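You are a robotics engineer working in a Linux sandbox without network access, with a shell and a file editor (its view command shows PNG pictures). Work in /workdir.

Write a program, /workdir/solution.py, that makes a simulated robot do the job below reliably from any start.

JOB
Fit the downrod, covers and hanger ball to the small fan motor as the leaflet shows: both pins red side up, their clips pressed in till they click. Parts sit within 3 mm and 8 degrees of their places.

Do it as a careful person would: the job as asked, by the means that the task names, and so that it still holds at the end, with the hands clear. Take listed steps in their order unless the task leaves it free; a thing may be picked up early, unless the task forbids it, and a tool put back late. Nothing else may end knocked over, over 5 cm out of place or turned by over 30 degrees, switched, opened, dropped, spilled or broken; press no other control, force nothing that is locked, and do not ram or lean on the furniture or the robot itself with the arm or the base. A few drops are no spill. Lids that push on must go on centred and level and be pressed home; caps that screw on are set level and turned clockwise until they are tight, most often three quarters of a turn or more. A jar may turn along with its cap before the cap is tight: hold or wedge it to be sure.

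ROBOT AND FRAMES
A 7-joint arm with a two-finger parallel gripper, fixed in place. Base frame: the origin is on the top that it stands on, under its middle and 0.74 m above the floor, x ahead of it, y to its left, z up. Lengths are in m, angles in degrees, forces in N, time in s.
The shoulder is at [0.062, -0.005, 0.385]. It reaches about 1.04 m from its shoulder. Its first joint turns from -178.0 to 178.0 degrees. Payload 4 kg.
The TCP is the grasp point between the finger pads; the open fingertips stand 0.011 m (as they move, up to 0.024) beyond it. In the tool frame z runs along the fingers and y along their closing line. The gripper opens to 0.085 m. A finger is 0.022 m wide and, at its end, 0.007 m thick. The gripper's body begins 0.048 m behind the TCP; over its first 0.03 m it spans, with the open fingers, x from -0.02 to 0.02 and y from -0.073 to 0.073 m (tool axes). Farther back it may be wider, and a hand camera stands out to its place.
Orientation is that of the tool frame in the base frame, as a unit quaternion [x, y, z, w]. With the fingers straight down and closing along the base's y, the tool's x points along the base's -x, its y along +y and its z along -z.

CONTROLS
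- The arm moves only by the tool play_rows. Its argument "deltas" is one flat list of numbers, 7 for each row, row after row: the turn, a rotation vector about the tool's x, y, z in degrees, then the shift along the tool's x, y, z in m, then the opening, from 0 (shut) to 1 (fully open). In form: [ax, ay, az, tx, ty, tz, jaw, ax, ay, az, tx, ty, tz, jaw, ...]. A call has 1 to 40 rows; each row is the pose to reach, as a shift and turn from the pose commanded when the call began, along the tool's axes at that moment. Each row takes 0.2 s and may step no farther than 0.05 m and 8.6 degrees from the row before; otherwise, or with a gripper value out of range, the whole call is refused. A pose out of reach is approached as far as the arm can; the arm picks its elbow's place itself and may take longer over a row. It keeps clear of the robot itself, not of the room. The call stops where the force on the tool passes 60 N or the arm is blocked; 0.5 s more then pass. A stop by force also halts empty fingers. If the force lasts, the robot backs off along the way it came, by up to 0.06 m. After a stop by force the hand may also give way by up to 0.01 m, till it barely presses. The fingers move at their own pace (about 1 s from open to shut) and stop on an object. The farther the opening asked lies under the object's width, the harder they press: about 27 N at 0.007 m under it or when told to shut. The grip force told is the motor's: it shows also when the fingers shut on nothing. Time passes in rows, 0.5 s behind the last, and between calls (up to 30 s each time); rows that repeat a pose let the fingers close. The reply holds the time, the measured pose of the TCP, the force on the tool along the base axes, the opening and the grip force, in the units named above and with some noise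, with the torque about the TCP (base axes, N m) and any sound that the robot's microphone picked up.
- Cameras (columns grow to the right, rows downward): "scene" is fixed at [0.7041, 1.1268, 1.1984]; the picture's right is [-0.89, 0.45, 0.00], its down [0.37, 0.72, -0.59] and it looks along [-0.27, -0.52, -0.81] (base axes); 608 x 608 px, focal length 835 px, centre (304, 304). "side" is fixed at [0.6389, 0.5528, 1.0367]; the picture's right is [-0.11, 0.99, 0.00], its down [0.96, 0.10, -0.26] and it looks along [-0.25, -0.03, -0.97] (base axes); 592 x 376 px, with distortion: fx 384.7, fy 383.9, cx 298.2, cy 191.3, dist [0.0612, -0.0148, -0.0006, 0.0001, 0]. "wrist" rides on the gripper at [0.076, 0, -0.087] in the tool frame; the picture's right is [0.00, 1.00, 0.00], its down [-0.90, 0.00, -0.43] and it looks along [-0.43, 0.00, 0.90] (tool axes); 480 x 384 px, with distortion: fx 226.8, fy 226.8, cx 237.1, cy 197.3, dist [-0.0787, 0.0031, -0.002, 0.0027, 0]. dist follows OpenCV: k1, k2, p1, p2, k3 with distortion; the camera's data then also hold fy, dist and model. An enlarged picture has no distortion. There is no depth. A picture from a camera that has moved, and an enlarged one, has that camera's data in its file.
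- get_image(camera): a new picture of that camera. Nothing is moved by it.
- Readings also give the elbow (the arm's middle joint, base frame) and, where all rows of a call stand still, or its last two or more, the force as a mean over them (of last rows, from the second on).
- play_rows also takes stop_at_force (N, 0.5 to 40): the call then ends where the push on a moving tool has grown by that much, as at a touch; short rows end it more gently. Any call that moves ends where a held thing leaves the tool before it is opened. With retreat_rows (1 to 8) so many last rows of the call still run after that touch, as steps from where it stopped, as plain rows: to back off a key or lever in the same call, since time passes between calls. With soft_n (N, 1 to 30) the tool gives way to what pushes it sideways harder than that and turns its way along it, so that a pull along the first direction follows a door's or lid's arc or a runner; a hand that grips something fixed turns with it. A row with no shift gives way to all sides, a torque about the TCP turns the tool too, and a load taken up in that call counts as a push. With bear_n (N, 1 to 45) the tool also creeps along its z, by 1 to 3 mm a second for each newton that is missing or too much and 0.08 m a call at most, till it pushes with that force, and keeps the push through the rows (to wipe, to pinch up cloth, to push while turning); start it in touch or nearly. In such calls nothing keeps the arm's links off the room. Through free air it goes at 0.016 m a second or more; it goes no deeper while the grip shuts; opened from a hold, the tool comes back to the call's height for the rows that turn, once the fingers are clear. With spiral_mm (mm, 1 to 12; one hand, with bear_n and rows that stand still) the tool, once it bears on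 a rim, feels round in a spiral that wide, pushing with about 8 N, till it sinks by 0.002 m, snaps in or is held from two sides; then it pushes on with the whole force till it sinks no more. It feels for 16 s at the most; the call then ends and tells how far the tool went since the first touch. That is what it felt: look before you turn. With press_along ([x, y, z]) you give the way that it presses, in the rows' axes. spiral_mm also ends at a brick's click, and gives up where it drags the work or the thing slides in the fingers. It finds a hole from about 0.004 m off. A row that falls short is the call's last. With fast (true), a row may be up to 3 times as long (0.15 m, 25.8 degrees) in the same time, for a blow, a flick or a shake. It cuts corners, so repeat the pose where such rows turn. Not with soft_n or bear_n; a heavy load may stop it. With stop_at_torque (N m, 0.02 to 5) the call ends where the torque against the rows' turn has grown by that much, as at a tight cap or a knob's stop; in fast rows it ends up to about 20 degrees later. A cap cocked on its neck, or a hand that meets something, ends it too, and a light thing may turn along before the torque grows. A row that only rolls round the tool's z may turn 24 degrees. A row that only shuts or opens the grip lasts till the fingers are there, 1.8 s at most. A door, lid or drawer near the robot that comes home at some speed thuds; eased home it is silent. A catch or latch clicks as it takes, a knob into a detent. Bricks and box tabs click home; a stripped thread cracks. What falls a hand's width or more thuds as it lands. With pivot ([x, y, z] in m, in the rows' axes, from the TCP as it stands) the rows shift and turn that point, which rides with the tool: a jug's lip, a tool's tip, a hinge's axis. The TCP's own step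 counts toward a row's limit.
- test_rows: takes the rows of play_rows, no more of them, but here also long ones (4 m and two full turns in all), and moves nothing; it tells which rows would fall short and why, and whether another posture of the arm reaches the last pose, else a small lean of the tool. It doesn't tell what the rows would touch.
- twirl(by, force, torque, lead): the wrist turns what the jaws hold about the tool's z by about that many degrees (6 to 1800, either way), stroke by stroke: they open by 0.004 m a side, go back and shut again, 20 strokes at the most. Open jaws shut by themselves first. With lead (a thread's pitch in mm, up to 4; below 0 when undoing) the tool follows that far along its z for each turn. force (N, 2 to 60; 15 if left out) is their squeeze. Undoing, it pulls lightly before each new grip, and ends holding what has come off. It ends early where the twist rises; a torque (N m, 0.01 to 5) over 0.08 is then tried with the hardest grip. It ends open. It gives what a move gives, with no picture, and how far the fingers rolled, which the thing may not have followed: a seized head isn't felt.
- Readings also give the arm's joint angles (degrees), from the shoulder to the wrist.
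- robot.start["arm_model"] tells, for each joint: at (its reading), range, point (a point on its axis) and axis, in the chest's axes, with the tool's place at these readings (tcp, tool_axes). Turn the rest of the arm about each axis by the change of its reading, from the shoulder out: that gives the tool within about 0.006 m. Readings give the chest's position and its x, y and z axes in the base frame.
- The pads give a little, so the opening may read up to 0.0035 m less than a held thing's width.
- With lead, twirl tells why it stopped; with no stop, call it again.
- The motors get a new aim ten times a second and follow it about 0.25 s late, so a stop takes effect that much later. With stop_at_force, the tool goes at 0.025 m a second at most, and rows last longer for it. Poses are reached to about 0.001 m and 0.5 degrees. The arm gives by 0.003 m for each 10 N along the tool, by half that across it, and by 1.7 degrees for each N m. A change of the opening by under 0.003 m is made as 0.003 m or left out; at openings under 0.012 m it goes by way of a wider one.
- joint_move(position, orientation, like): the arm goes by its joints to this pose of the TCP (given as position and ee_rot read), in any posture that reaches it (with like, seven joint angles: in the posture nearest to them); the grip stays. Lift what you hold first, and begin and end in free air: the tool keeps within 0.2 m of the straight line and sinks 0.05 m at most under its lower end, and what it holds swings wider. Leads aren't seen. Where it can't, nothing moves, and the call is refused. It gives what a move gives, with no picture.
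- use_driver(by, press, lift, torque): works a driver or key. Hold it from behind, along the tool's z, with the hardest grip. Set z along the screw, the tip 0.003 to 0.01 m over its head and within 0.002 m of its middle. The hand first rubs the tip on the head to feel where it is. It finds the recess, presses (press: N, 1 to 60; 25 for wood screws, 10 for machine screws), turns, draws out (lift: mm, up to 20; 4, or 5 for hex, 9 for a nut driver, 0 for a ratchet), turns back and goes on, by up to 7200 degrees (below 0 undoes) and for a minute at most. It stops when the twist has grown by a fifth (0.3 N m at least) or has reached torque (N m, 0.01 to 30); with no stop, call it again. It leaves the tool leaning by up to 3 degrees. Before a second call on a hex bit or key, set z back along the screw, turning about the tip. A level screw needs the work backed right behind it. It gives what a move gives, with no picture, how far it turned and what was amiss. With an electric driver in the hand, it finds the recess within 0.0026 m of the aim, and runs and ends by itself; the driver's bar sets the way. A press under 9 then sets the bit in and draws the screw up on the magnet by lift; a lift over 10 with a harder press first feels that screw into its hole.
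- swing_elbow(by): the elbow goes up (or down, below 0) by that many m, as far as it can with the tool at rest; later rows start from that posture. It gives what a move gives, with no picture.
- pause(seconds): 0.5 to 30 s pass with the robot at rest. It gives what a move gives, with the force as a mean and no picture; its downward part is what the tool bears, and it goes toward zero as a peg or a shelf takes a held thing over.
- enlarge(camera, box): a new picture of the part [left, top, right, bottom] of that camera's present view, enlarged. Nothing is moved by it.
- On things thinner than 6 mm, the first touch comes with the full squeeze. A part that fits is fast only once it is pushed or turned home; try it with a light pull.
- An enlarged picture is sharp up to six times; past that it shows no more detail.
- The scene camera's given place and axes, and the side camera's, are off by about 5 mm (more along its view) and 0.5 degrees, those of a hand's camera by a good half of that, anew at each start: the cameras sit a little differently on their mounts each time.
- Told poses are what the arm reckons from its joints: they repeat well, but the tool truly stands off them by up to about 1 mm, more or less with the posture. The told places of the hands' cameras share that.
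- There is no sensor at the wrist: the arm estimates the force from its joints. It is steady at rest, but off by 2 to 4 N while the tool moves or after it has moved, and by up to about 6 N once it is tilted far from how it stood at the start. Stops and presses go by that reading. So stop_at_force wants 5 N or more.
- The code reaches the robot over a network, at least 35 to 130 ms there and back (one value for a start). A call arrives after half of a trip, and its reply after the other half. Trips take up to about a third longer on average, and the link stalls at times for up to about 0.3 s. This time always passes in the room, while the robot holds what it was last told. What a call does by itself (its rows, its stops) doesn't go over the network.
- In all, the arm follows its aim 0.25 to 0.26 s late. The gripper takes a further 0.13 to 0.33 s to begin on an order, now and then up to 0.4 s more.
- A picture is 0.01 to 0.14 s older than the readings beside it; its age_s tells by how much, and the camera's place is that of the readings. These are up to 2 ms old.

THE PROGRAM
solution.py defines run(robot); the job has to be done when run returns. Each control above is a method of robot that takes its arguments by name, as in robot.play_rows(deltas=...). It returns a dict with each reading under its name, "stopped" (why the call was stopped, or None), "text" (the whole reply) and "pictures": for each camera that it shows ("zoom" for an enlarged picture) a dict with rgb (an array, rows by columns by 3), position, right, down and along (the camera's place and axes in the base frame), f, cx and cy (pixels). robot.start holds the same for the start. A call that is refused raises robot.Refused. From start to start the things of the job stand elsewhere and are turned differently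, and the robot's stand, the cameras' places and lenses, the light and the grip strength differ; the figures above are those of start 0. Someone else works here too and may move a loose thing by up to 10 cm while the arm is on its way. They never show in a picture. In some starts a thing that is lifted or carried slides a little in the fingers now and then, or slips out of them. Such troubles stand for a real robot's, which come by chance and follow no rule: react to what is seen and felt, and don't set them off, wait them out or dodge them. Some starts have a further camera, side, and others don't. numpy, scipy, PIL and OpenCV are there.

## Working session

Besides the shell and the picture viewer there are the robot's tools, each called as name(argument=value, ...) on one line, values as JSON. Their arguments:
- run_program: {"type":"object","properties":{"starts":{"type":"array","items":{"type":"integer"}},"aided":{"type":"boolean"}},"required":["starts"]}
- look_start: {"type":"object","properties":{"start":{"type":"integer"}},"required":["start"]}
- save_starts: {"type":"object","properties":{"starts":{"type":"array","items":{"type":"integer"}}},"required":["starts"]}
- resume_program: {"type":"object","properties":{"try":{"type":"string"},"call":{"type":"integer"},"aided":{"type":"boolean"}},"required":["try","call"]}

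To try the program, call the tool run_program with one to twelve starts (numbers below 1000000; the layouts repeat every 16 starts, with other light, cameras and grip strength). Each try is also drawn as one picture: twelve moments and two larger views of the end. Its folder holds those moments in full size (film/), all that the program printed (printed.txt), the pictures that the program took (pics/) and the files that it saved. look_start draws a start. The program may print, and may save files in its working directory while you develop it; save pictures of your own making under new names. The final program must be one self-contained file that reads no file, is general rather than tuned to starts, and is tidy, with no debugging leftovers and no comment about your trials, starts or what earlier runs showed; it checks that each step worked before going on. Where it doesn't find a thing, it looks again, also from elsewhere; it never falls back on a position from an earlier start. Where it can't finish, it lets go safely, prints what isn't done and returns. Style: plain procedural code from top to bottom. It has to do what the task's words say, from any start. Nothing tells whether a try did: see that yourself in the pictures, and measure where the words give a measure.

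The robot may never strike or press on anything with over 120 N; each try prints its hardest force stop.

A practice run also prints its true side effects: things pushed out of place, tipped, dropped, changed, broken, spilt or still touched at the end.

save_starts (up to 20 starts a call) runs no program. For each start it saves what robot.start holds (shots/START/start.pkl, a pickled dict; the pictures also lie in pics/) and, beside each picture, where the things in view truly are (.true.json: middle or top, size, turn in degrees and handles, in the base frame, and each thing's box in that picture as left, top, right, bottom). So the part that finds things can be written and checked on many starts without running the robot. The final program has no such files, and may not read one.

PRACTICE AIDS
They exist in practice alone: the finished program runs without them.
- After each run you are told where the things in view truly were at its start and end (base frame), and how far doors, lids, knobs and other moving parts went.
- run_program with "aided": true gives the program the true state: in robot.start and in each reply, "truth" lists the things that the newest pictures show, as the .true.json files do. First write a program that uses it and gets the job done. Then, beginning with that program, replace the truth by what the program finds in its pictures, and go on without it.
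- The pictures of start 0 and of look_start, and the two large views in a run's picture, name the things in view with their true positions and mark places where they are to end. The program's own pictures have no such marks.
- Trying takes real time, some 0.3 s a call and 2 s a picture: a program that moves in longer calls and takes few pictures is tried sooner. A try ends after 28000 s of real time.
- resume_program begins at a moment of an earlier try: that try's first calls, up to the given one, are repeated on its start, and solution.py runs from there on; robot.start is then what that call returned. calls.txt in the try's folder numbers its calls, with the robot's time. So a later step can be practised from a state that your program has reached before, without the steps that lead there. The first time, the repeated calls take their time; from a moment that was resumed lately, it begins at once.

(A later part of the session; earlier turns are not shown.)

```bash
cd /workdir && wc -l src/*.py && ls runs | tail -30
```

```text
  101 src/a_head.py
  134 src/b_shapes.py
   86 src/b_shapes2.py
  280 src/c_vision.py
  375 src/d_arm.py
  170 src/e_plan.py
   93 src/f_kit.py
  200 src/g_find.py
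  353 src/h_fit.py
 1792 total
012_start12
012_start14
012_start15
012_start3
012_start4
012_start5
012_start7
012_start8
012_start9
013_start0
013_start12
013_start15
013_start5
013_start7
013_start8
014_start11
014_start4
014_start9
015_start101
015_start102
015_start103
015_start104
015_start106
015_start108
015_start109
015_start111
015_start96
015_start97
015_start98
015_start99
```

```bash
cd /workdir && cat src/h_fit.py
```

```text
# ---------------------------------------------------------------- handling parts

# In the leaflet's order: what each part goes on, and its seat in that part's frame.
SEATS = {"rod": ("motor", (0, 0, 91)), "lower pin": ("motor", (SLEEVE, 0, LOWER_HOLE)),
         "lower clip": ("lower pin", (-PIN_HOLE, 0, -9.8)), "cover": ("rod", (0, 0, -9)), "ring": ("cover", (0, 0, 62)),
         "canopy": ("cover", (0, 0, 72)), "ball": ("rod", (0, 0, 104)), "upper pin": ("ball", (SLEEVE, 0, BALL_HOLE)),
         "upper clip": ("upper pin", (-PIN_HOLE, 0, -9.8))}
# How far from its seat a part is halted to be lined up; at the last halt it is about to enter.
HALTS = dict(rod=(44, 38, 35), pin=(51, 48, 46), clip=(21, 17.5, 15.3), cover=(175, 165, 112), ring=(112, 104, 36, 30),
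             canopy=(102, 94, 24, 19), ball=(60, 54, 51))
# The point of a part to look at while it is fitted, and how much round it.
FOCUS = dict(rod=((0, 0, 10), 110), pin=((-30, 0, 0), 90), clip=((0, 3, 12), 55), cover=((0, 0, 45), 150),
             ring=((0, 0, 0), 100), canopy=((0, 0, 20), 150), ball=((0, 0, 15), 100))
# How far a fitted part may have shifted since it was last seen.
PLAY = dict(rod=(0.2, 0.2, 0.2, 0.6, 0.6, 1), pin=(0.8, 0.3, 0.3, 2.5, 0.6, 0.6), clip=(1, 1, 1.5, 3, 3, 4),
            cover=(0.6, 0.6, 0.5, 0.6, 0.6, 1), ring=(0.6, 0.6, 1, 1, 1, 1), canopy=(0.8, 0.8, 1, 1, 1, 1),
            ball=(0.8, 0.8, 0.4, 0.7, 0.7, 1.5))
IN_THE_FINGERS = np.array([1.5, 0.4, 1.5, 1.5, 3, 1.5])


def way_out(name):
    """The direction, in the part's frame, from which it is pushed to its seat."""
    return X if kind(name) == "pin" else Z


def seat_of(name, short=0.0):
    host, place = SEATS[name]
    return things[host]["T"] @ shift(place + short * way_out(name))


def misfit(name):
    """How far a part is short of its seat, how far beside the way to it, and by how much it is turned."""
    D = inverse(seat_of(name)) @ pose_of(name)
    short = float(D[:3, 3] @ way_out(name))
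    angle = angle_between(D[:3, 2], Z) if things[name]["shape"].get("plain") else apart(D, np.eye(4))[1]
    return short, float(np.linalg.norm(D[:3, 3] - short * way_out(name))), angle


def is_seated(name):
    short, beside, angle = misfit(name)
    return np.hypot(short, beside) < 2.5 and angle < 6


def is_entered(name):
    """Whether the part is so far on its way that it can only be moved along it."""
    short, beside, _ = misfit(name)
    return -10 < short < HALTS[kind(name)][1] - 5 and beside < 12


def steer(name, pose, **how):
    """Moves the held part from where it is seen to be to the pose."""
    return glide(pose @ inverse(pose_of(name)) @ rig["aim"], **how)


def doubt_grip(name, spread):
    way = things[name]["way"]
    doubt(things[name], spread, shift(way["point"] - way["T"][:3, 3]) @ way["T"])


def look_at_load(name, free=(), fixed=()):
    """Measures how the held part sits in the fingers, together with the things that it is to go on."""
    point, size = FOCUS[kind(name)]
    for slack in (1, 5):
        doubt_grip(name, slack * IN_THE_FINGERS)
        if observe(carry(pose_of(name), point), size, [name, *free], fixed):
            return
    raise Trouble(f"the {name} is not seen in the fingers")


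def hosts_of(name):
    """The fitted parts to measure along with this one, each allowed its play, and the motor if it is near."""
    host = SEATS[name][0]
    free = [n for n in (host, "ball" if name == "upper clip" else "rod") if n not in ("motor", name)]
    for n in free:
        doubt(things[n], PLAY[kind(n)])
    return list(dict.fromkeys(free)), ["motor"] if name in ("rod", "lower pin", "lower clip", "cover") else []


def look_at_resting(name):
    doubt_resting(things[name], [2, 2, 1, 2, 2, 3] if kind(name) != "clip" else [1, 1, 0.7, 2, 2, 2])
    if not observe(middle_of(name), frame_size(things[name]["shape"]), [name]):
        things[name]["lost"] = True
        raise Trouble(f"the {name} is not seen where it was")


def look_at_fitted(name):
    """Measures a part that has been let go on the motor; where it isn't seen well, looks from another side."""
    for azimuth in (None, 0, 90, -90):
        point = middle_of(name)
        if azimuth is not None:
            look_from(point, outward(point) + azimuth, -5, 260)
        doubt(things[name], 3 * np.array(PLAY[kind(name)]))
        free, fixed = hosts_of(name)
        if observe(point, frame_size(things[name]["shape"]) + 25, [name, *free], fixed):
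            return
    things[name]["lost"] = True
    raise Trouble(f"the {name} is not seen where it was let go")


def withdraw(distance=50.0):
    """Takes the open hand away by the clearest of a few straight ways."""
    back = -rig["aim"][:3, 2]

    def room(way):
        poses = [shift(way * h) @ tool_now() for h in (3, 7, 12, 20, 30, distance)]
        return sum(min(hand_room(T, rig["width"], ["table"]), 4) for T in poses) - 100 * (not in_reach(poses[-1], 3))

    inward = unit((rig["arm"]["points"][0] - rig["aim"][:3, 3]) * [1, 1, 0])
    ways = [Z, back, unit(back + Z), unit(back + 0.5 * inward), unit(Z + 0.5 * inward), unit(back - 0.5 * back[2] * Z)]
    glide(shift(max(ways, key=room) * distance) @ rig["aim"], pace=8)


def let_go(name):
    thing = things[name]
    thing.update(T=pose_of(name), held=False)
    set_jaws(5.5 if kind(name) == "clip" else thing["way"]["opening"])
    withdraw()


def pick(name, way):
    """Comes down on the part and takes it. Returns False if it turns out not to lie as the grip needs it."""
    thing = things[name]
    if kind(name) == "clip":
        look_from(middle_of(name), heading(-thing["T"][:3, 0]), 25, 190)
        look_at_resting(name)
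    set_jaws(way["opening"])
    travel(shift(0, 0, 45) @ thing["T"] @ way["onto"])
    for height in (15, 0):
        look_at_resting(name)
        onto = thing["T"] @ way["onto"]
        if np.isinf(cost_of_taking(name, way, onto, -0.8)):
            return False
        if glide(shift(0, 0, height) @ onto @ inverse(tool_now()) @ rig["aim"], pace=3 if height else 1.5, stop_at_force=8):
            raise Trouble(f"the hand met something on its way to the {name}")
    miss = (inverse(tool_now()) @ onto)[:3, 3]
    set_jaws(max(0.0, way["width"] - 8))
    if rig["width"] > way["width"] + 1:
        glide(rig["aim"], dwell=3)
    if not max(0.5, way["width"] - 4) < rig["width"] < way["width"] + 2.5:
        set_jaws(way["opening"])
        raise Trouble(f"the fingers did not close on the {name}")
    thing.update(T=shift(miss * [1, 0, 1]) @ inverse(way["T"]), held=True, way=way, gripped=rig["width"])
    return True


def lift(name):
    glide(shift(0, 0, 30) @ rig["aim"], raised(rig["aim"], 45), pace=4)
    look_at_load(name)


def lay_down(name, place):
    travel(shift(0, 0, 25) @ place @ inverse(things[name]["T"]))
    look_at_load(name)
    steer(name, shift(0, 0, 6) @ place, pace=4, stop_at_force=6)
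    steer(name, shift(0, 0, -0.5) @ place, pace=1.2, stop_at_force=6)
    let_go(name)


def goals_for(name, first, last=0.0):
    """The ways through which the part may go, from so far short of its seat to so far."""
    if things[name]["shape"].get("plain"):
        spins = [(0, spin) for spin in range(0, 360, 15)]
    elif name in ("rod", "ball"):
        off = heading((inverse(seat_of(name)) @ pose_of(name))[:3, 0])
        spins = [(abs(wrapped(spin - off)), spin) for spin in (0, 180)]
    else:
        spins = [(0, 0)]
    stops = np.linspace(last, first, int((first - last) / 45) + 2)
    return [(cost, [seat_of(name, short) @ turn(Z, spin) for short in stops]) for cost, spin in spins]


def aimed(name, way, goal):
    """The grip, with how far short of the seat it brings the part; a symmetric part's turn is counted from the goal."""
    D = inverse(seat_of(name)) @ goal
    spin = turn(Z, heading(D[:3, 0]))
    things[name]["T"] = things[name]["T"] @ inverse(spin)
    return dict(way, T=spin @ way["T"], onto=spin @ way["onto"], point=carry(spin, way["point"]),
                short=round(D[:3, 3] @ way_out(name)))


def choose_plan(name):
    """A grip, then either the pose to push the part to or the place to lay it down for a better grip."""
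    first = HALTS[kind(name)][0]
    if is_entered(name):
        return plan_taking(name, goals_for(name, max(misfit(name)[0], 0)), relay=False)
    twin = name.replace("lower", "upper")
    for last, relay in product((0, 14) if kind(name) == "pin" else (0,), (False, True)):
        for _ in range(1 + (twin != name)):
            if not things[name].get("lost") and (plan := plan_taking(name, goals_for(name, first, last), relay)):
                return plan
            things[name], things[twin] = things[twin], things[name]
    return None


def fetch(name):
    """Takes the part with a grip in which it can be fitted."""
    for _ in range(7):
        lost = [n for n, thing in things.items() if thing.get("lost")]
        if lost:
            search(lost, [middle_of(n) for n in lost])
        plan, entered = choose_plan(name), is_entered(name)
        if plan is None:
            raise Impasse(f"there is no way to take the {name}")
        way, goal, place = plan
        if goal is not None:
            way = aimed(name, way, goal[0])
        if pick(name, way):
            if not entered:
                lift(name)
            if goal is not None:
                return None
            lay_down(name, place)
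    raise Trouble(f"the {name} could not be taken")


# ---------------------------------------------------------------- fitting parts

def push(name, short, force, pace=1.5):
    """Pushes the held part on till it is so far short of its seat. Returns whether it met that force first."""
    way = seat_of(name)[:3, :3] @ way_out(name)
    return glide(shift(way * (short - misfit(name)[0])) @ rig["aim"], pace=pace, stop_at_force=force)


def line_up(name, short):
    """Looks at the held part and brings it onto its way, so far short of the seat. Returns whether it met something."""
    look_at_load(name, *hosts_of(name))
    return steer(name, seat_of(name, short), pace=3, stop_at_force=8)


def feel_for_hole(name):
    inward = rig["aim"][:3, :3].T @ seat_of(name)[:3, :3] @ -way_out(name)
    glide(rig["aim"], dwell=3, bear_n=10, spiral_mm=3, press_along=inward.tolist())


def bring_in(name):
    """Carries the held part to its way in and along that till it is about to enter."""
    halts = HALTS[kind(name)]
    aside = shift(-25, 10, 20) if kind(name) == "clip" else np.eye(4)
    travel(seat_of(name, halts[0]) @ aside @ inverse(things[name]["T"]))
    for short in halts[kind(name) != "clip":] + halts[-1:]:
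        if line_up(name, short):
            return


def slide_home(name):
    short = things[name]["way"]["short"]
    for attempt in range(4):
        push(name, short + (0.4 if kind(name) == "pin" else -1.5), 7 + 3 * attempt)
        look_at_load(name, *hosts_of(name))
        left = misfit(name)[0]
        if left < short + 1.6:
            return
        if attempt % 2:
            feel_for_hole(name)
        elif left > short + 5:
            push(name, left + 3, 15)
            line_up(name, left + 2)
    raise Trouble(f"the {name} does not slide home")


def click_home(name):
    """Presses the clip down in small steps till it is heard to snap."""
    rig["heard"] = ""
    for _ in range(3):
        push(name, min(misfit(name)[0], 5), 6, pace=0.8)
        look_at_load(name, *hosts_of(name))
        if misfit(name)[0] < 8:
            break
        push(name, HALTS["clip"][-1], 15)
        for _ in range(2):
            line_up(name, HALTS["clip"][-1])
    else:
        raise Trouble(f"the {name} does not find the pin's hole")
    for _ in range(16):
        if "snap" in rig["heard"] or "click" in rig["heard"]:
            things[name]["clicked"] = True
            glide(rig["tool"], pace=1.5)
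            return look_at_load(name, *hosts_of(name))
        if np.linalg.norm(rig["force"]) > 50:
            break
        glide(shift(-2 * seat_of(name)[:3, 2]) @ rig["aim"], pace=0.7)
    glide(rig["tool"], pace=1.5)
    raise Trouble(f"the {name} did not click")


def is_done(name):
    thing = things[name]
    return not thing["held"] and not thing.get("lost") and is_seated(name) and (kind(name) != "clip" or "clicked" in thing)


def free_hand():
    """Lets go of what is held: in place if it has entered its seat, else on an open spot of the board."""
    name = held()
    if not name:
        return withdraw()
    if is_entered(name):
        return let_go(name)
    if misfit(name)[1] < 12:
        push(name, HALTS[kind(name)][0], 15)
    thing, centred = things[name], shift(-middle_of(name)) @ pose_of(name)
    for spot, yaw in product(free_spots(name), sorted(range(-180, 180, 20), key=abs)):
        place = turn(Z, yaw) @ centred
        place = shift(spot - Z * carry(place, thing["shape"]["skin"])[:, 2].min()) @ place
        if np.isfinite(cost_of_taking(name, thing["way"], place @ inverse(thing["T"]))):
            return lay_down(name, place)
    raise Impasse(f"there is no place to put the {name} down")


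def fit_part(name):
    """Fetches the part, fits it and checks it; tries anew when something goes wrong."""
    troubled = False
    for _ in range(8):
        try:
            if troubled:
                troubled = False
                free_hand()
            fetch(name)
            line_up(name, misfit(name)[0] + 0.5) if is_entered(name) else bring_in(name)
            click_home(name) if kind(name) == "clip" else slide_home(name)
            let_go(name)
            look_at_fitted(name)
        except Impasse:
            raise
        except Trouble as trouble:
            print(f"Trying again: {trouble}.")
            troubled = True
        if is_done(name):
            return
    raise Impasse(f"the {name} could not be fitted")


def survey():
    """Finds the kit, measures the cameras on it and finds the parts."""
    find_kit()
    calibrate()
    over(230, -50)
    calibrate_scene_camera()
    for name in ("lower clip", "upper clip"):
        things[name] = estimate(in_holder(name), PLAY["clip"], SHAPES["clip"])
    search(["cover", "canopy", "rod", "ball", "ring", "lower pin", "upper pin"])


def run(robot):
    set_up(robot)
    done = []
    try:
        survey()
        for name in SEATS:
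            fit_part(name)
            done.append(name)
        glide(raised(rig["aim"], 60))
    except (Trouble, robot.Refused) as trouble:
        print(f"Stopped: {trouble}. Not fitted: {', '.join(name for name in SEATS if name not in done)}.")
```

```bash
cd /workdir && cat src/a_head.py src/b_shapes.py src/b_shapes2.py
```

```text
"""Fits the downrod, pins, clips, covers and hanger ball to the fan motor.

Lengths are in mm, angles in degrees, poses are 4 x 4 matrices in the base frame.
The kit frame has its origin on the table under the motor's axis, x along the
coupling's cross hole towards the downrod's holder and y towards the leaflet.
Parts are measured by fitting their outlines to the edges in enlarged pictures.
"""
from itertools import islice, product

import cv2
import numpy as np
from scipy.linalg import block_diag
from scipy.spatial.transform import Rotation

X, Y, Z = np.eye(3)
FULL_OPENING = 85.0
BOARD_TOP = 9.0
ROD_HOLDER = (175, 65)
CLIP_BLOCKS = ((-145, -112), (-205, -112))
LOWER_HOLE = 107.0     # height of the coupling's cross hole
BALL_HOLE = 32.0       # height of the ball's cross hole over its foot
SLEEVE = 16.0          # outer radius of the coupling and of the ball's neck
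PIN_LENGTH = 43.2      # from the head to the tip
PIN_HOLE = 36.55       # from the head to the hole for the clip
WIRE = 1.4
OVER_LOOSE_PARTS = 105.0

rig = {}      # the robot, its last reading, the pose last commanded, the cameras' corrections
things = {}   # what has been found, by name


class Trouble(Exception):
    """A step did not work."""


class Impasse(Trouble):
    """Trying the step again would not help."""


# ---------------------------------------------------------------- poses

def unit(v):
    return v / np.maximum(np.linalg.norm(v, axis=-1, keepdims=True), 1e-9)


def shift(x, y=None, z=None):
    T = np.eye(4)
    T[:3, 3] = x if y is None else (x, y, z)
    return T


def turn(axis, degrees=1.0):
    T = np.eye(4)
    T[:3, :3] = cv2.Rodrigues(np.radians(degrees) * np.asarray(axis, float))[0]
    return T


def inverse(T):
    return np.linalg.inv(T)


def carry(T, points):
    return np.asarray(points, float) @ T[:3, :3].T + T[:3, 3]


def turn_vector(T):
    return Rotation.from_matrix(T[:3, :3]).as_rotvec(degrees=True)


def turned_about(T, point, rotation):
    return shift(point) @ rotation @ shift(-np.asarray(point)) @ T


def angle_between(a, b):
    return float(np.degrees(np.arccos(np.clip(unit(a) @ unit(b), -1, 1))))


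def aligning(a, b):
    """The least turn that brings direction a onto b."""
    return turn(unit(np.cross(a, b)), angle_between(a, b))


def heading(v):
    return float(np.degrees(np.arctan2(v[1], v[0])))


def wrapped(degrees, period=360.0):
    return (degrees + period / 2) % period - period / 2


def apart(A, B):
    """Distance and angle between two poses."""
    D = inverse(A) @ B
    return float(np.linalg.norm(D[:3, 3])), float(np.linalg.norm(turn_vector(D)))


def hand_turn(azimuth, lean=0.0):
    """Fingers down with the camera towards the azimuth; the hand leans that way too, or away if lean < 0."""
    return turn(Z, azimuth) @ turn(Y, lean) @ turn(X, 180)


# ---------------------------------------------------------------- shapes

def stroke(corners, pitch=1.0):
    """Points with tangents (rows of six) along a line through the corners."""
    corners, rows = np.asarray(corners, float), []
    for a, b in zip(corners, corners[1:]):
        count = max(1, round(np.linalg.norm(b - a) / pitch))
        rows += [np.r_[a + (b - a) * (k + 0.5) / count, unit(b - a)] for k in range(count)]
    return np.array(rows)


def circle(radius, z, count=48):
    a = np.linspace(0, 2 * np.pi, count, endpoint=False)
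    return np.c_[radius * np.cos(a), radius * np.sin(a), np.full(count, z), -np.sin(a), np.cos(a), np.zeros(count)]


def rectangle(x0, x1, y0, y1, z, pitch=1.0):
    return stroke([(x0, y0, z), (x1, y0, z), (x1, y1, z), (x0, y1, z), (x0, y0, z)], pitch)


def moved(T, rows):
    return np.c_[carry(T, rows[:, :3]), rows[:, 3:] @ T[:3, :3].T]


def both_sides(rows):
    return np.vstack([rows, moved(turn(Z, 180), rows)])


def cross_hole(wall, radius, z):
    """The rims of a hole along x through a tube about z."""
    a = np.linspace(0, 2 * np.pi, 25)
    y = radius * np.cos(a)
    return both_sides(stroke(np.c_[np.sqrt(wall ** 2 - y ** 2), y, z + radius * np.sin(a)], 9))


def box_distance(points, middle, half):
    over = np.abs(points - middle) - half
    return np.linalg.norm(np.maximum(over, 0), axis=-1) + np.minimum(over.max(axis=-1), 0)


def turned_shape(profile, rims, flanks, marks=(), pitch=2.0):
    """A part that is round about z.

    profile: its section as (radius, z) corners, anticlockwise; rims: the corners that show as circles;
    flanks: the sides, by their first corner, that show as silhouettes; marks: further edges."""
    profile = np.asarray(profile, float)
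    radius, low, high = profile[:, 0].max(), profile[:, 1].min(), profile[:, 1].max()
    section = np.zeros((int(5 * (high - low)) + 21, int(5 * radius) + 11), np.uint8)
    cv2.fillPoly(section, [np.round(5 * (profile - [0, low - 2])).astype(np.int32)], 1)
    field = (cv2.distanceTransform(1 - section, cv2.DIST_L2, 5) - cv2.distanceTransform(section, cv2.DIST_L2, 5)) / 5

    def distance(points):
        r, z = np.hypot(points[..., 0], points[..., 1]), points[..., 2]
        r_in, z_in = np.minimum(r, radius + 1.8), np.clip(z, low - 1.8, high + 1.8)
        return field[(5 * (z_in - low + 2) + 0.5).astype(int), (5 * r_in + 0.5).astype(int)] + np.hypot(r - r_in, z - z_in)

    flat = np.c_[profile, np.zeros(len(profile))]
    return dict(lines=np.vstack([circle(*profile[k], int(36 + profile[k, 0])) for k in rims] + list(marks)),
                flanks=np.vstack([stroke(flat[k:k + 2], pitch) for k in flanks]), axis=np.eye(4), plain=not marks,
                distance=distance, solid=lambda points: distance(points) < -0.45,
                skin=np.vstack([circle(r, z, 12)[:, :3] for r, z in np.r_[profile, stroke(flat, 15)[:, :2]]]),
                bound=(np.array([0, 0, (low + high) / 2]), np.hypot(radius, (high - low) / 2)))


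def block_shape(blocks, lines=np.zeros((0, 6)), pitch=7.0):
    """A part made of blocks, each (x0, x1, y0, y1, z0, z1), with the edges that show."""
    spans = np.sort(np.asarray(blocks, float).reshape(-1, 3, 2), axis=2)
    skin = []
    for span in spans:
        grid = np.stack(np.meshgrid(*[np.linspace(a, b, int((b - a) / pitch) + 2) for a, b in span]), -1).reshape(-1, 3)
        skin.append(grid[np.any((grid == span[:, 0]) | (grid == span[:, 1]), axis=1)])
    low, high = spans[:, :, 0].min(axis=0), spans[:, :, 1].max(axis=0)

    def solid(points):
        inside, (x, y, z) = np.zeros(points.shape[:-1], bool), np.moveaxis(points, -1, 0)
        for (x0, x1), (y0, y1), (z0, z1) in spans + [0.45, -0.45]:
            inside |= (x > x0) & (x < x1) & (y > y0) & (y < y1) & (z > z0) & (z < z1)
        return inside

    return dict(lines=lines, solid=solid, skin=np.vstack(skin), bound=((low + high) / 2, np.linalg.norm(high - low) / 2),
                distance=lambda points: np.min([box_distance(points, s.mean(axis=1), np.ptp(s, axis=1) / 2) for s in spans], axis=0))


def edges_from(shape, eye):
    """Points and tangents of a shape's edges and of its silhouette as seen from the eye."""
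    rows = [shape["lines"]]
    if "flanks" in shape:
        e = carry(inverse(shape["axis"]), eye)
        r, z, _, dr, dz, _ = shape["flanks"].T
        cosine = (r + dr / dz * (e[2] - z)) / max(np.hypot(e[0], e[1]), 1e-6)
        r, z, dr, dz, cosine = (v[np.abs(cosine) < 0.97] for v in (r, z, dr, dz, cosine))
        for side in (-1, 1):
            a = np.arctan2(e[1], e[0]) + side * np.arccos(cosine)
            points = np.c_[r * np.cos(a), r * np.sin(a), z]
            normals = np.c_[dz * np.cos(a), dz * np.sin(a), -dr]
            rows.append(moved(shape["axis"], np.c_[points, unit(np.cross(normals, e - points))]))
    rows = np.vstack(rows)
    return rows[:, :3], rows[:, 3:]


def fingertip(width):
    """How far the fingertips stand beyond the TCP at this opening."""
    return float(np.sqrt(57.15 ** 2 - (width / 2 - 5.7) ** 2) - 32.4)


def hand_shape(width):
    width = round(2 * width) / 2
    if ("hand", width) not in rig:
        half, tip = width / 2, fingertip(width)
        blocks = [(-20, 20, -42, 42, -85, -48), (-39, 39, -39, 39, -190, -82), (-60, -37, -15, 15, -120, -79),
                  (62, 98, -14, 14, -116, -80), (39, 62, -8, 8, -128, -100), (39, 77, -46, 46, -180, -135)]
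        for s in (-1, 1):
            blocks += [(-11, 11, s * half, s * (half + 6.6), tip - 37.5, tip),
                       (-7, 7, s * (half + 6), s * (half + 13.3), tip - 44, tip - 5.5),
                       (-13, 13, s * (half + 2), s * (half + 31), tip - 56, tip - 43)]
            for k in (0.2, 0.5, 0.8):
                inner, outer, z = np.array([half + 4, half + 33, tip - 54]) * (1 - k) + k * np.array([7, 57 + 0.4 * half, -66])
                blocks += [(-19.5, 19.5, s * inner, s * (inner + 20), z - 9, z + 5), (-11, 11, s * inner, s * outer, z - 9, z + 5)]
        rig["hand", width] = block_shape(blocks, pitch=9.0)
    return rig["hand", width]


def fingers_shape(width):
    """The edges of the fingers that the wrist camera sees."""
    half, tip, lines = width / 2 + 0.1, fingertip(width), []
    for s in (-1, 1):
        inner, outer = s * (half + 1.6), s * (half + 6.65)
        lines += [stroke([(x, y, tip - 36.5), (x, y, tip - 4)]) for x, y in ((11, inner), (11, outer), (-11, s * half))]
        lines += [stroke([(x, inner, z), (x, outer, z)], 0.3)[2:-2] for x, z in ((11, tip - 37.45), (10.1, tip - 0.9))]
        lines.append(stroke([(6.8, s * (half + 13.7), tip - 30), (6.8, s * (half + 13.7), tip - 12)]))
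        lines.append(stroke([(6.8, s * (half + 8), tip - 5.65), (6.8, s * (half + 10.5), tip - 5.65)], 0.3))
    return dict(hand_shape(width), lines=np.vstack(lines))


def motor_shape():
    return turned_shape(
        [(0, 9), (90, 9), (105, 30), (105, 52), (98, 66), (80, 76), (50, 81), (28, 82), (28, 84), (16, 84),
         (16, 123), (13.7, 123), (11.2, 120), (11.2, 91), (0, 91)], rims=(8, 10, 11, 12), flanks=(9,), pitch=1.2,
        marks=[both_sides(rectangle(16.5, 26.5, -1.5, 1.5, 84.2, 0.5)), cross_hole(16, 3.35, LOWER_HOLE)])


def board_shape():
    lines = np.vstack([rectangle(-360, 360, -190, 130, z, 7) for z in (0, BOARD_TOP)])
    return block_shape([(-360, 360, -190, 130, 0, BOARD_TOP)], lines, pitch=50)


def holders_shape():
    """The rod's holder, the clips' blocks and the two pin rests, in the kit frame."""
    x, y = ROD_HOLDER
    blocks = [(x - a, x + a, y - b, y + b, BOARD_TOP, 33) for a, b in ((19, 7), (17, 12), (12, 17), (7, 19))]
    blocks += [(x - 12, x + 12, y - 12, y + 12, BOARD_TOP, 24) for x, y in CLIP_BLOCKS]
    for y in (-42, -124):
        blocks += [(159, 171, y - 9, y + 9, BOARD_TOP, 25), (191, 199, y - 4, y + 4, BOARD_TOP, 17)]
    return block_shape(blocks, pitch=20)


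def rod_shape():
    line = [stroke([(10.75, y, 24), (10.75, y, 128)], 2.5) for y in (-0.8, 0.8)]
    return turned_shape([(8.4, 0), (10.65, 0), (10.65, 151.6), (10.4, 152), (8.4, 152)], rims=(1, 3, 4), flanks=(1,),
                        marks=[both_sides(np.vstack(line)), cross_hole(10.65, 3.35, 16), cross_hole(10.65, 3.35, 136)])


def cover_shape():
    return turned_shape([(41, 0), (43.2, 0), (41.2, 8), (40.2, 18), (39.2, 35), (37.2, 52), (32.7, 62), (18, 62), (18, 79.5),
                         (13.55, 88), (11.6, 88), (11.6, 62), (14, 58), (30, 58), (35, 35)],
                        rims=(1, 6, 9, 10), flanks=(1, 2, 3, 4, 5, 7, 8))


def ring_shape():
    return turned_shape([(20.5, 0), (29, 0), (29, 10), (20.5, 10), (18.7, 8), (18.7, 2)],
                        rims=(0, 1, 2, 3, 4, 5), flanks=(1,), pitch=1.0)


def canopy_shape():
    return turned_shape([(19, 0), (27.05, 0), (27.05, 13), (39.5, 20), (51, 30), (56.4, 41), (60.15, 52), (58.7, 52), (53, 41),
                         (47, 31.5), (37, 22.5), (26, 15), (24, 3), (19, 2)], rims=(1, 6, 13), flanks=(1, 2, 3, 4, 5))


def ball_shape():
    return turned_shape([(11.2, 0), (16.7, 0), (21, 8), (23.1, 18.8), (16, 18.8), (16, 50.2), (15, 51.2), (6.9, 51.2),
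                         (6.9, 48), (11.2, 48)], rims=(3, 6, 7), flanks=(1, 2, 4), pitch=1.2,
                        marks=[both_sides(rectangle(8.1, 14.3, -1.6, 1.6, 51.4, 0.5)), cross_hole(16, 3.3, BALL_HOLE)])


def pin_shape():
    """Origin where the shank leaves the head; the shank runs along -x and the red face looks along z."""
    shank = turned_shape([(0, -PIN_LENGTH), (1.3, -PIN_LENGTH), (3, -39.4), (3, 0), (0, 0)], rims=(1,), flanks=(1, 2), pitch=0.8)
    axis, a = turn(Y, 90), np.linspace(0, 2 * np.pi, 25)
    hole = stroke(np.c_[1.62 * np.cos(a) - PIN_HOLE, 1.62 * np.sin(a), np.sqrt(9 - (1.62 * np.sin(a)) ** 2)], 9)
    head = block_shape([(0, 11, -6, 6, -7, 7)], pitch=6)
    corners = np.array([(x, y, z) for x in (0.27, 10.7) for y in (-5.75, 5.75) for z in (-6.75, 6.75)])
    edges = [stroke([corners[i], corners[i + k]], 0.8)[1:-1] for k in (1, 2, 4) for i in range(8) if not i & k]
    lines = [moved(axis, shank["lines"][::3]), hole, moved(turn(X, 180), hole), *edges,
             rectangle(0.78, 10.2, -5.25, 5.25, 7.1, 0.6)]
    return dict(lines=np.vstack(lines), flanks=shank["flanks"], axis=axis, bound=(np.array([-16.0, 0, 0]), 29.0),
                solid=lambda points: head["solid"](points) | shank["solid"](points @ axis[:3, :3]),
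                distance=lambda points: np.minimum(head["distance"](points), shank["distance"](points @ axis[:3, :3])),
                skin=np.vstack([head["skin"], carry(axis, shank["skin"][::3])]))


def clip_shape():
    """Origin at the tip of the straight leg; the loop stands along z and bulges along y."""
    course = [(0, 0), (0, 24.3), (-1.2, 27.5), (-3, 30.2), (-3.4, 33.8), (-2.8, 37.5), (0, 39.8), (3.6, 40.6), (6.9, 39.5),
              (9.4, 37), (9.8, 34), (8.8, 29.3), (6.9, 24), (1.8, 14.4), (2.2, 12.8), (4.5, 10), (4.2, 6.5), (7.2, 0)]
    wire = stroke([(0, y, z) for y, z in course], 0.6)
    return dict(block_shape([(-0.7, 0.7, -4, 10.5, 0, 41.3)], wire), wire=True, solid=lambda points: points[..., 0] > np.inf)


SHAPES = dict(motor=motor_shape(), board=board_shape(), holders=holders_shape(), rod=rod_shape(), cover=cover_shape(),
              ring=ring_shape(), canopy=canopy_shape(), ball=ball_shape(), pin=pin_shape(), clip=clip_shape())
STAND = block_shape([(-85, 140, -140, 240, 0, 115), (-90, -5, 135, 220, 100, 1200)], pitch=500)   # the robot's plate and pole

# Colours, points that have them, and the way that these must face to be seen, if any.
PAINT = dict(
    rod=[("white", circle(5, z, 4)[:, :3], None) for z in (50, 120)], cover=[("white", circle(26, 45, 10)[:, :3], None)],
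    ring=[("brass", circle(24, 6, 10)[:, :3], None)], canopy=[("white", circle(44, 26, 10)[:, :3], None)],
    ball=[("black", circle(14, 25, 10)[:, :3], None), ("red", np.array([(x, 0, 51.4) for x in (-12, -10, 10, 12)]), Z)], clip=[],
    pin=[("grey", np.outer(range(-32, -2, 6), X), None), ("other", carry(shift(-20, 0, 0) @ turn(Y, 90), circle(11, 0, 10)[:, :3]), None)] + [
        ("grey" if roll else "red", carry(turn(X, roll), circle(2, 6.5, 4)[:, :3] + 5.5 * X), turn(X, roll)[:3, 2])
        for roll in (0, 90, 180, 270)])
```

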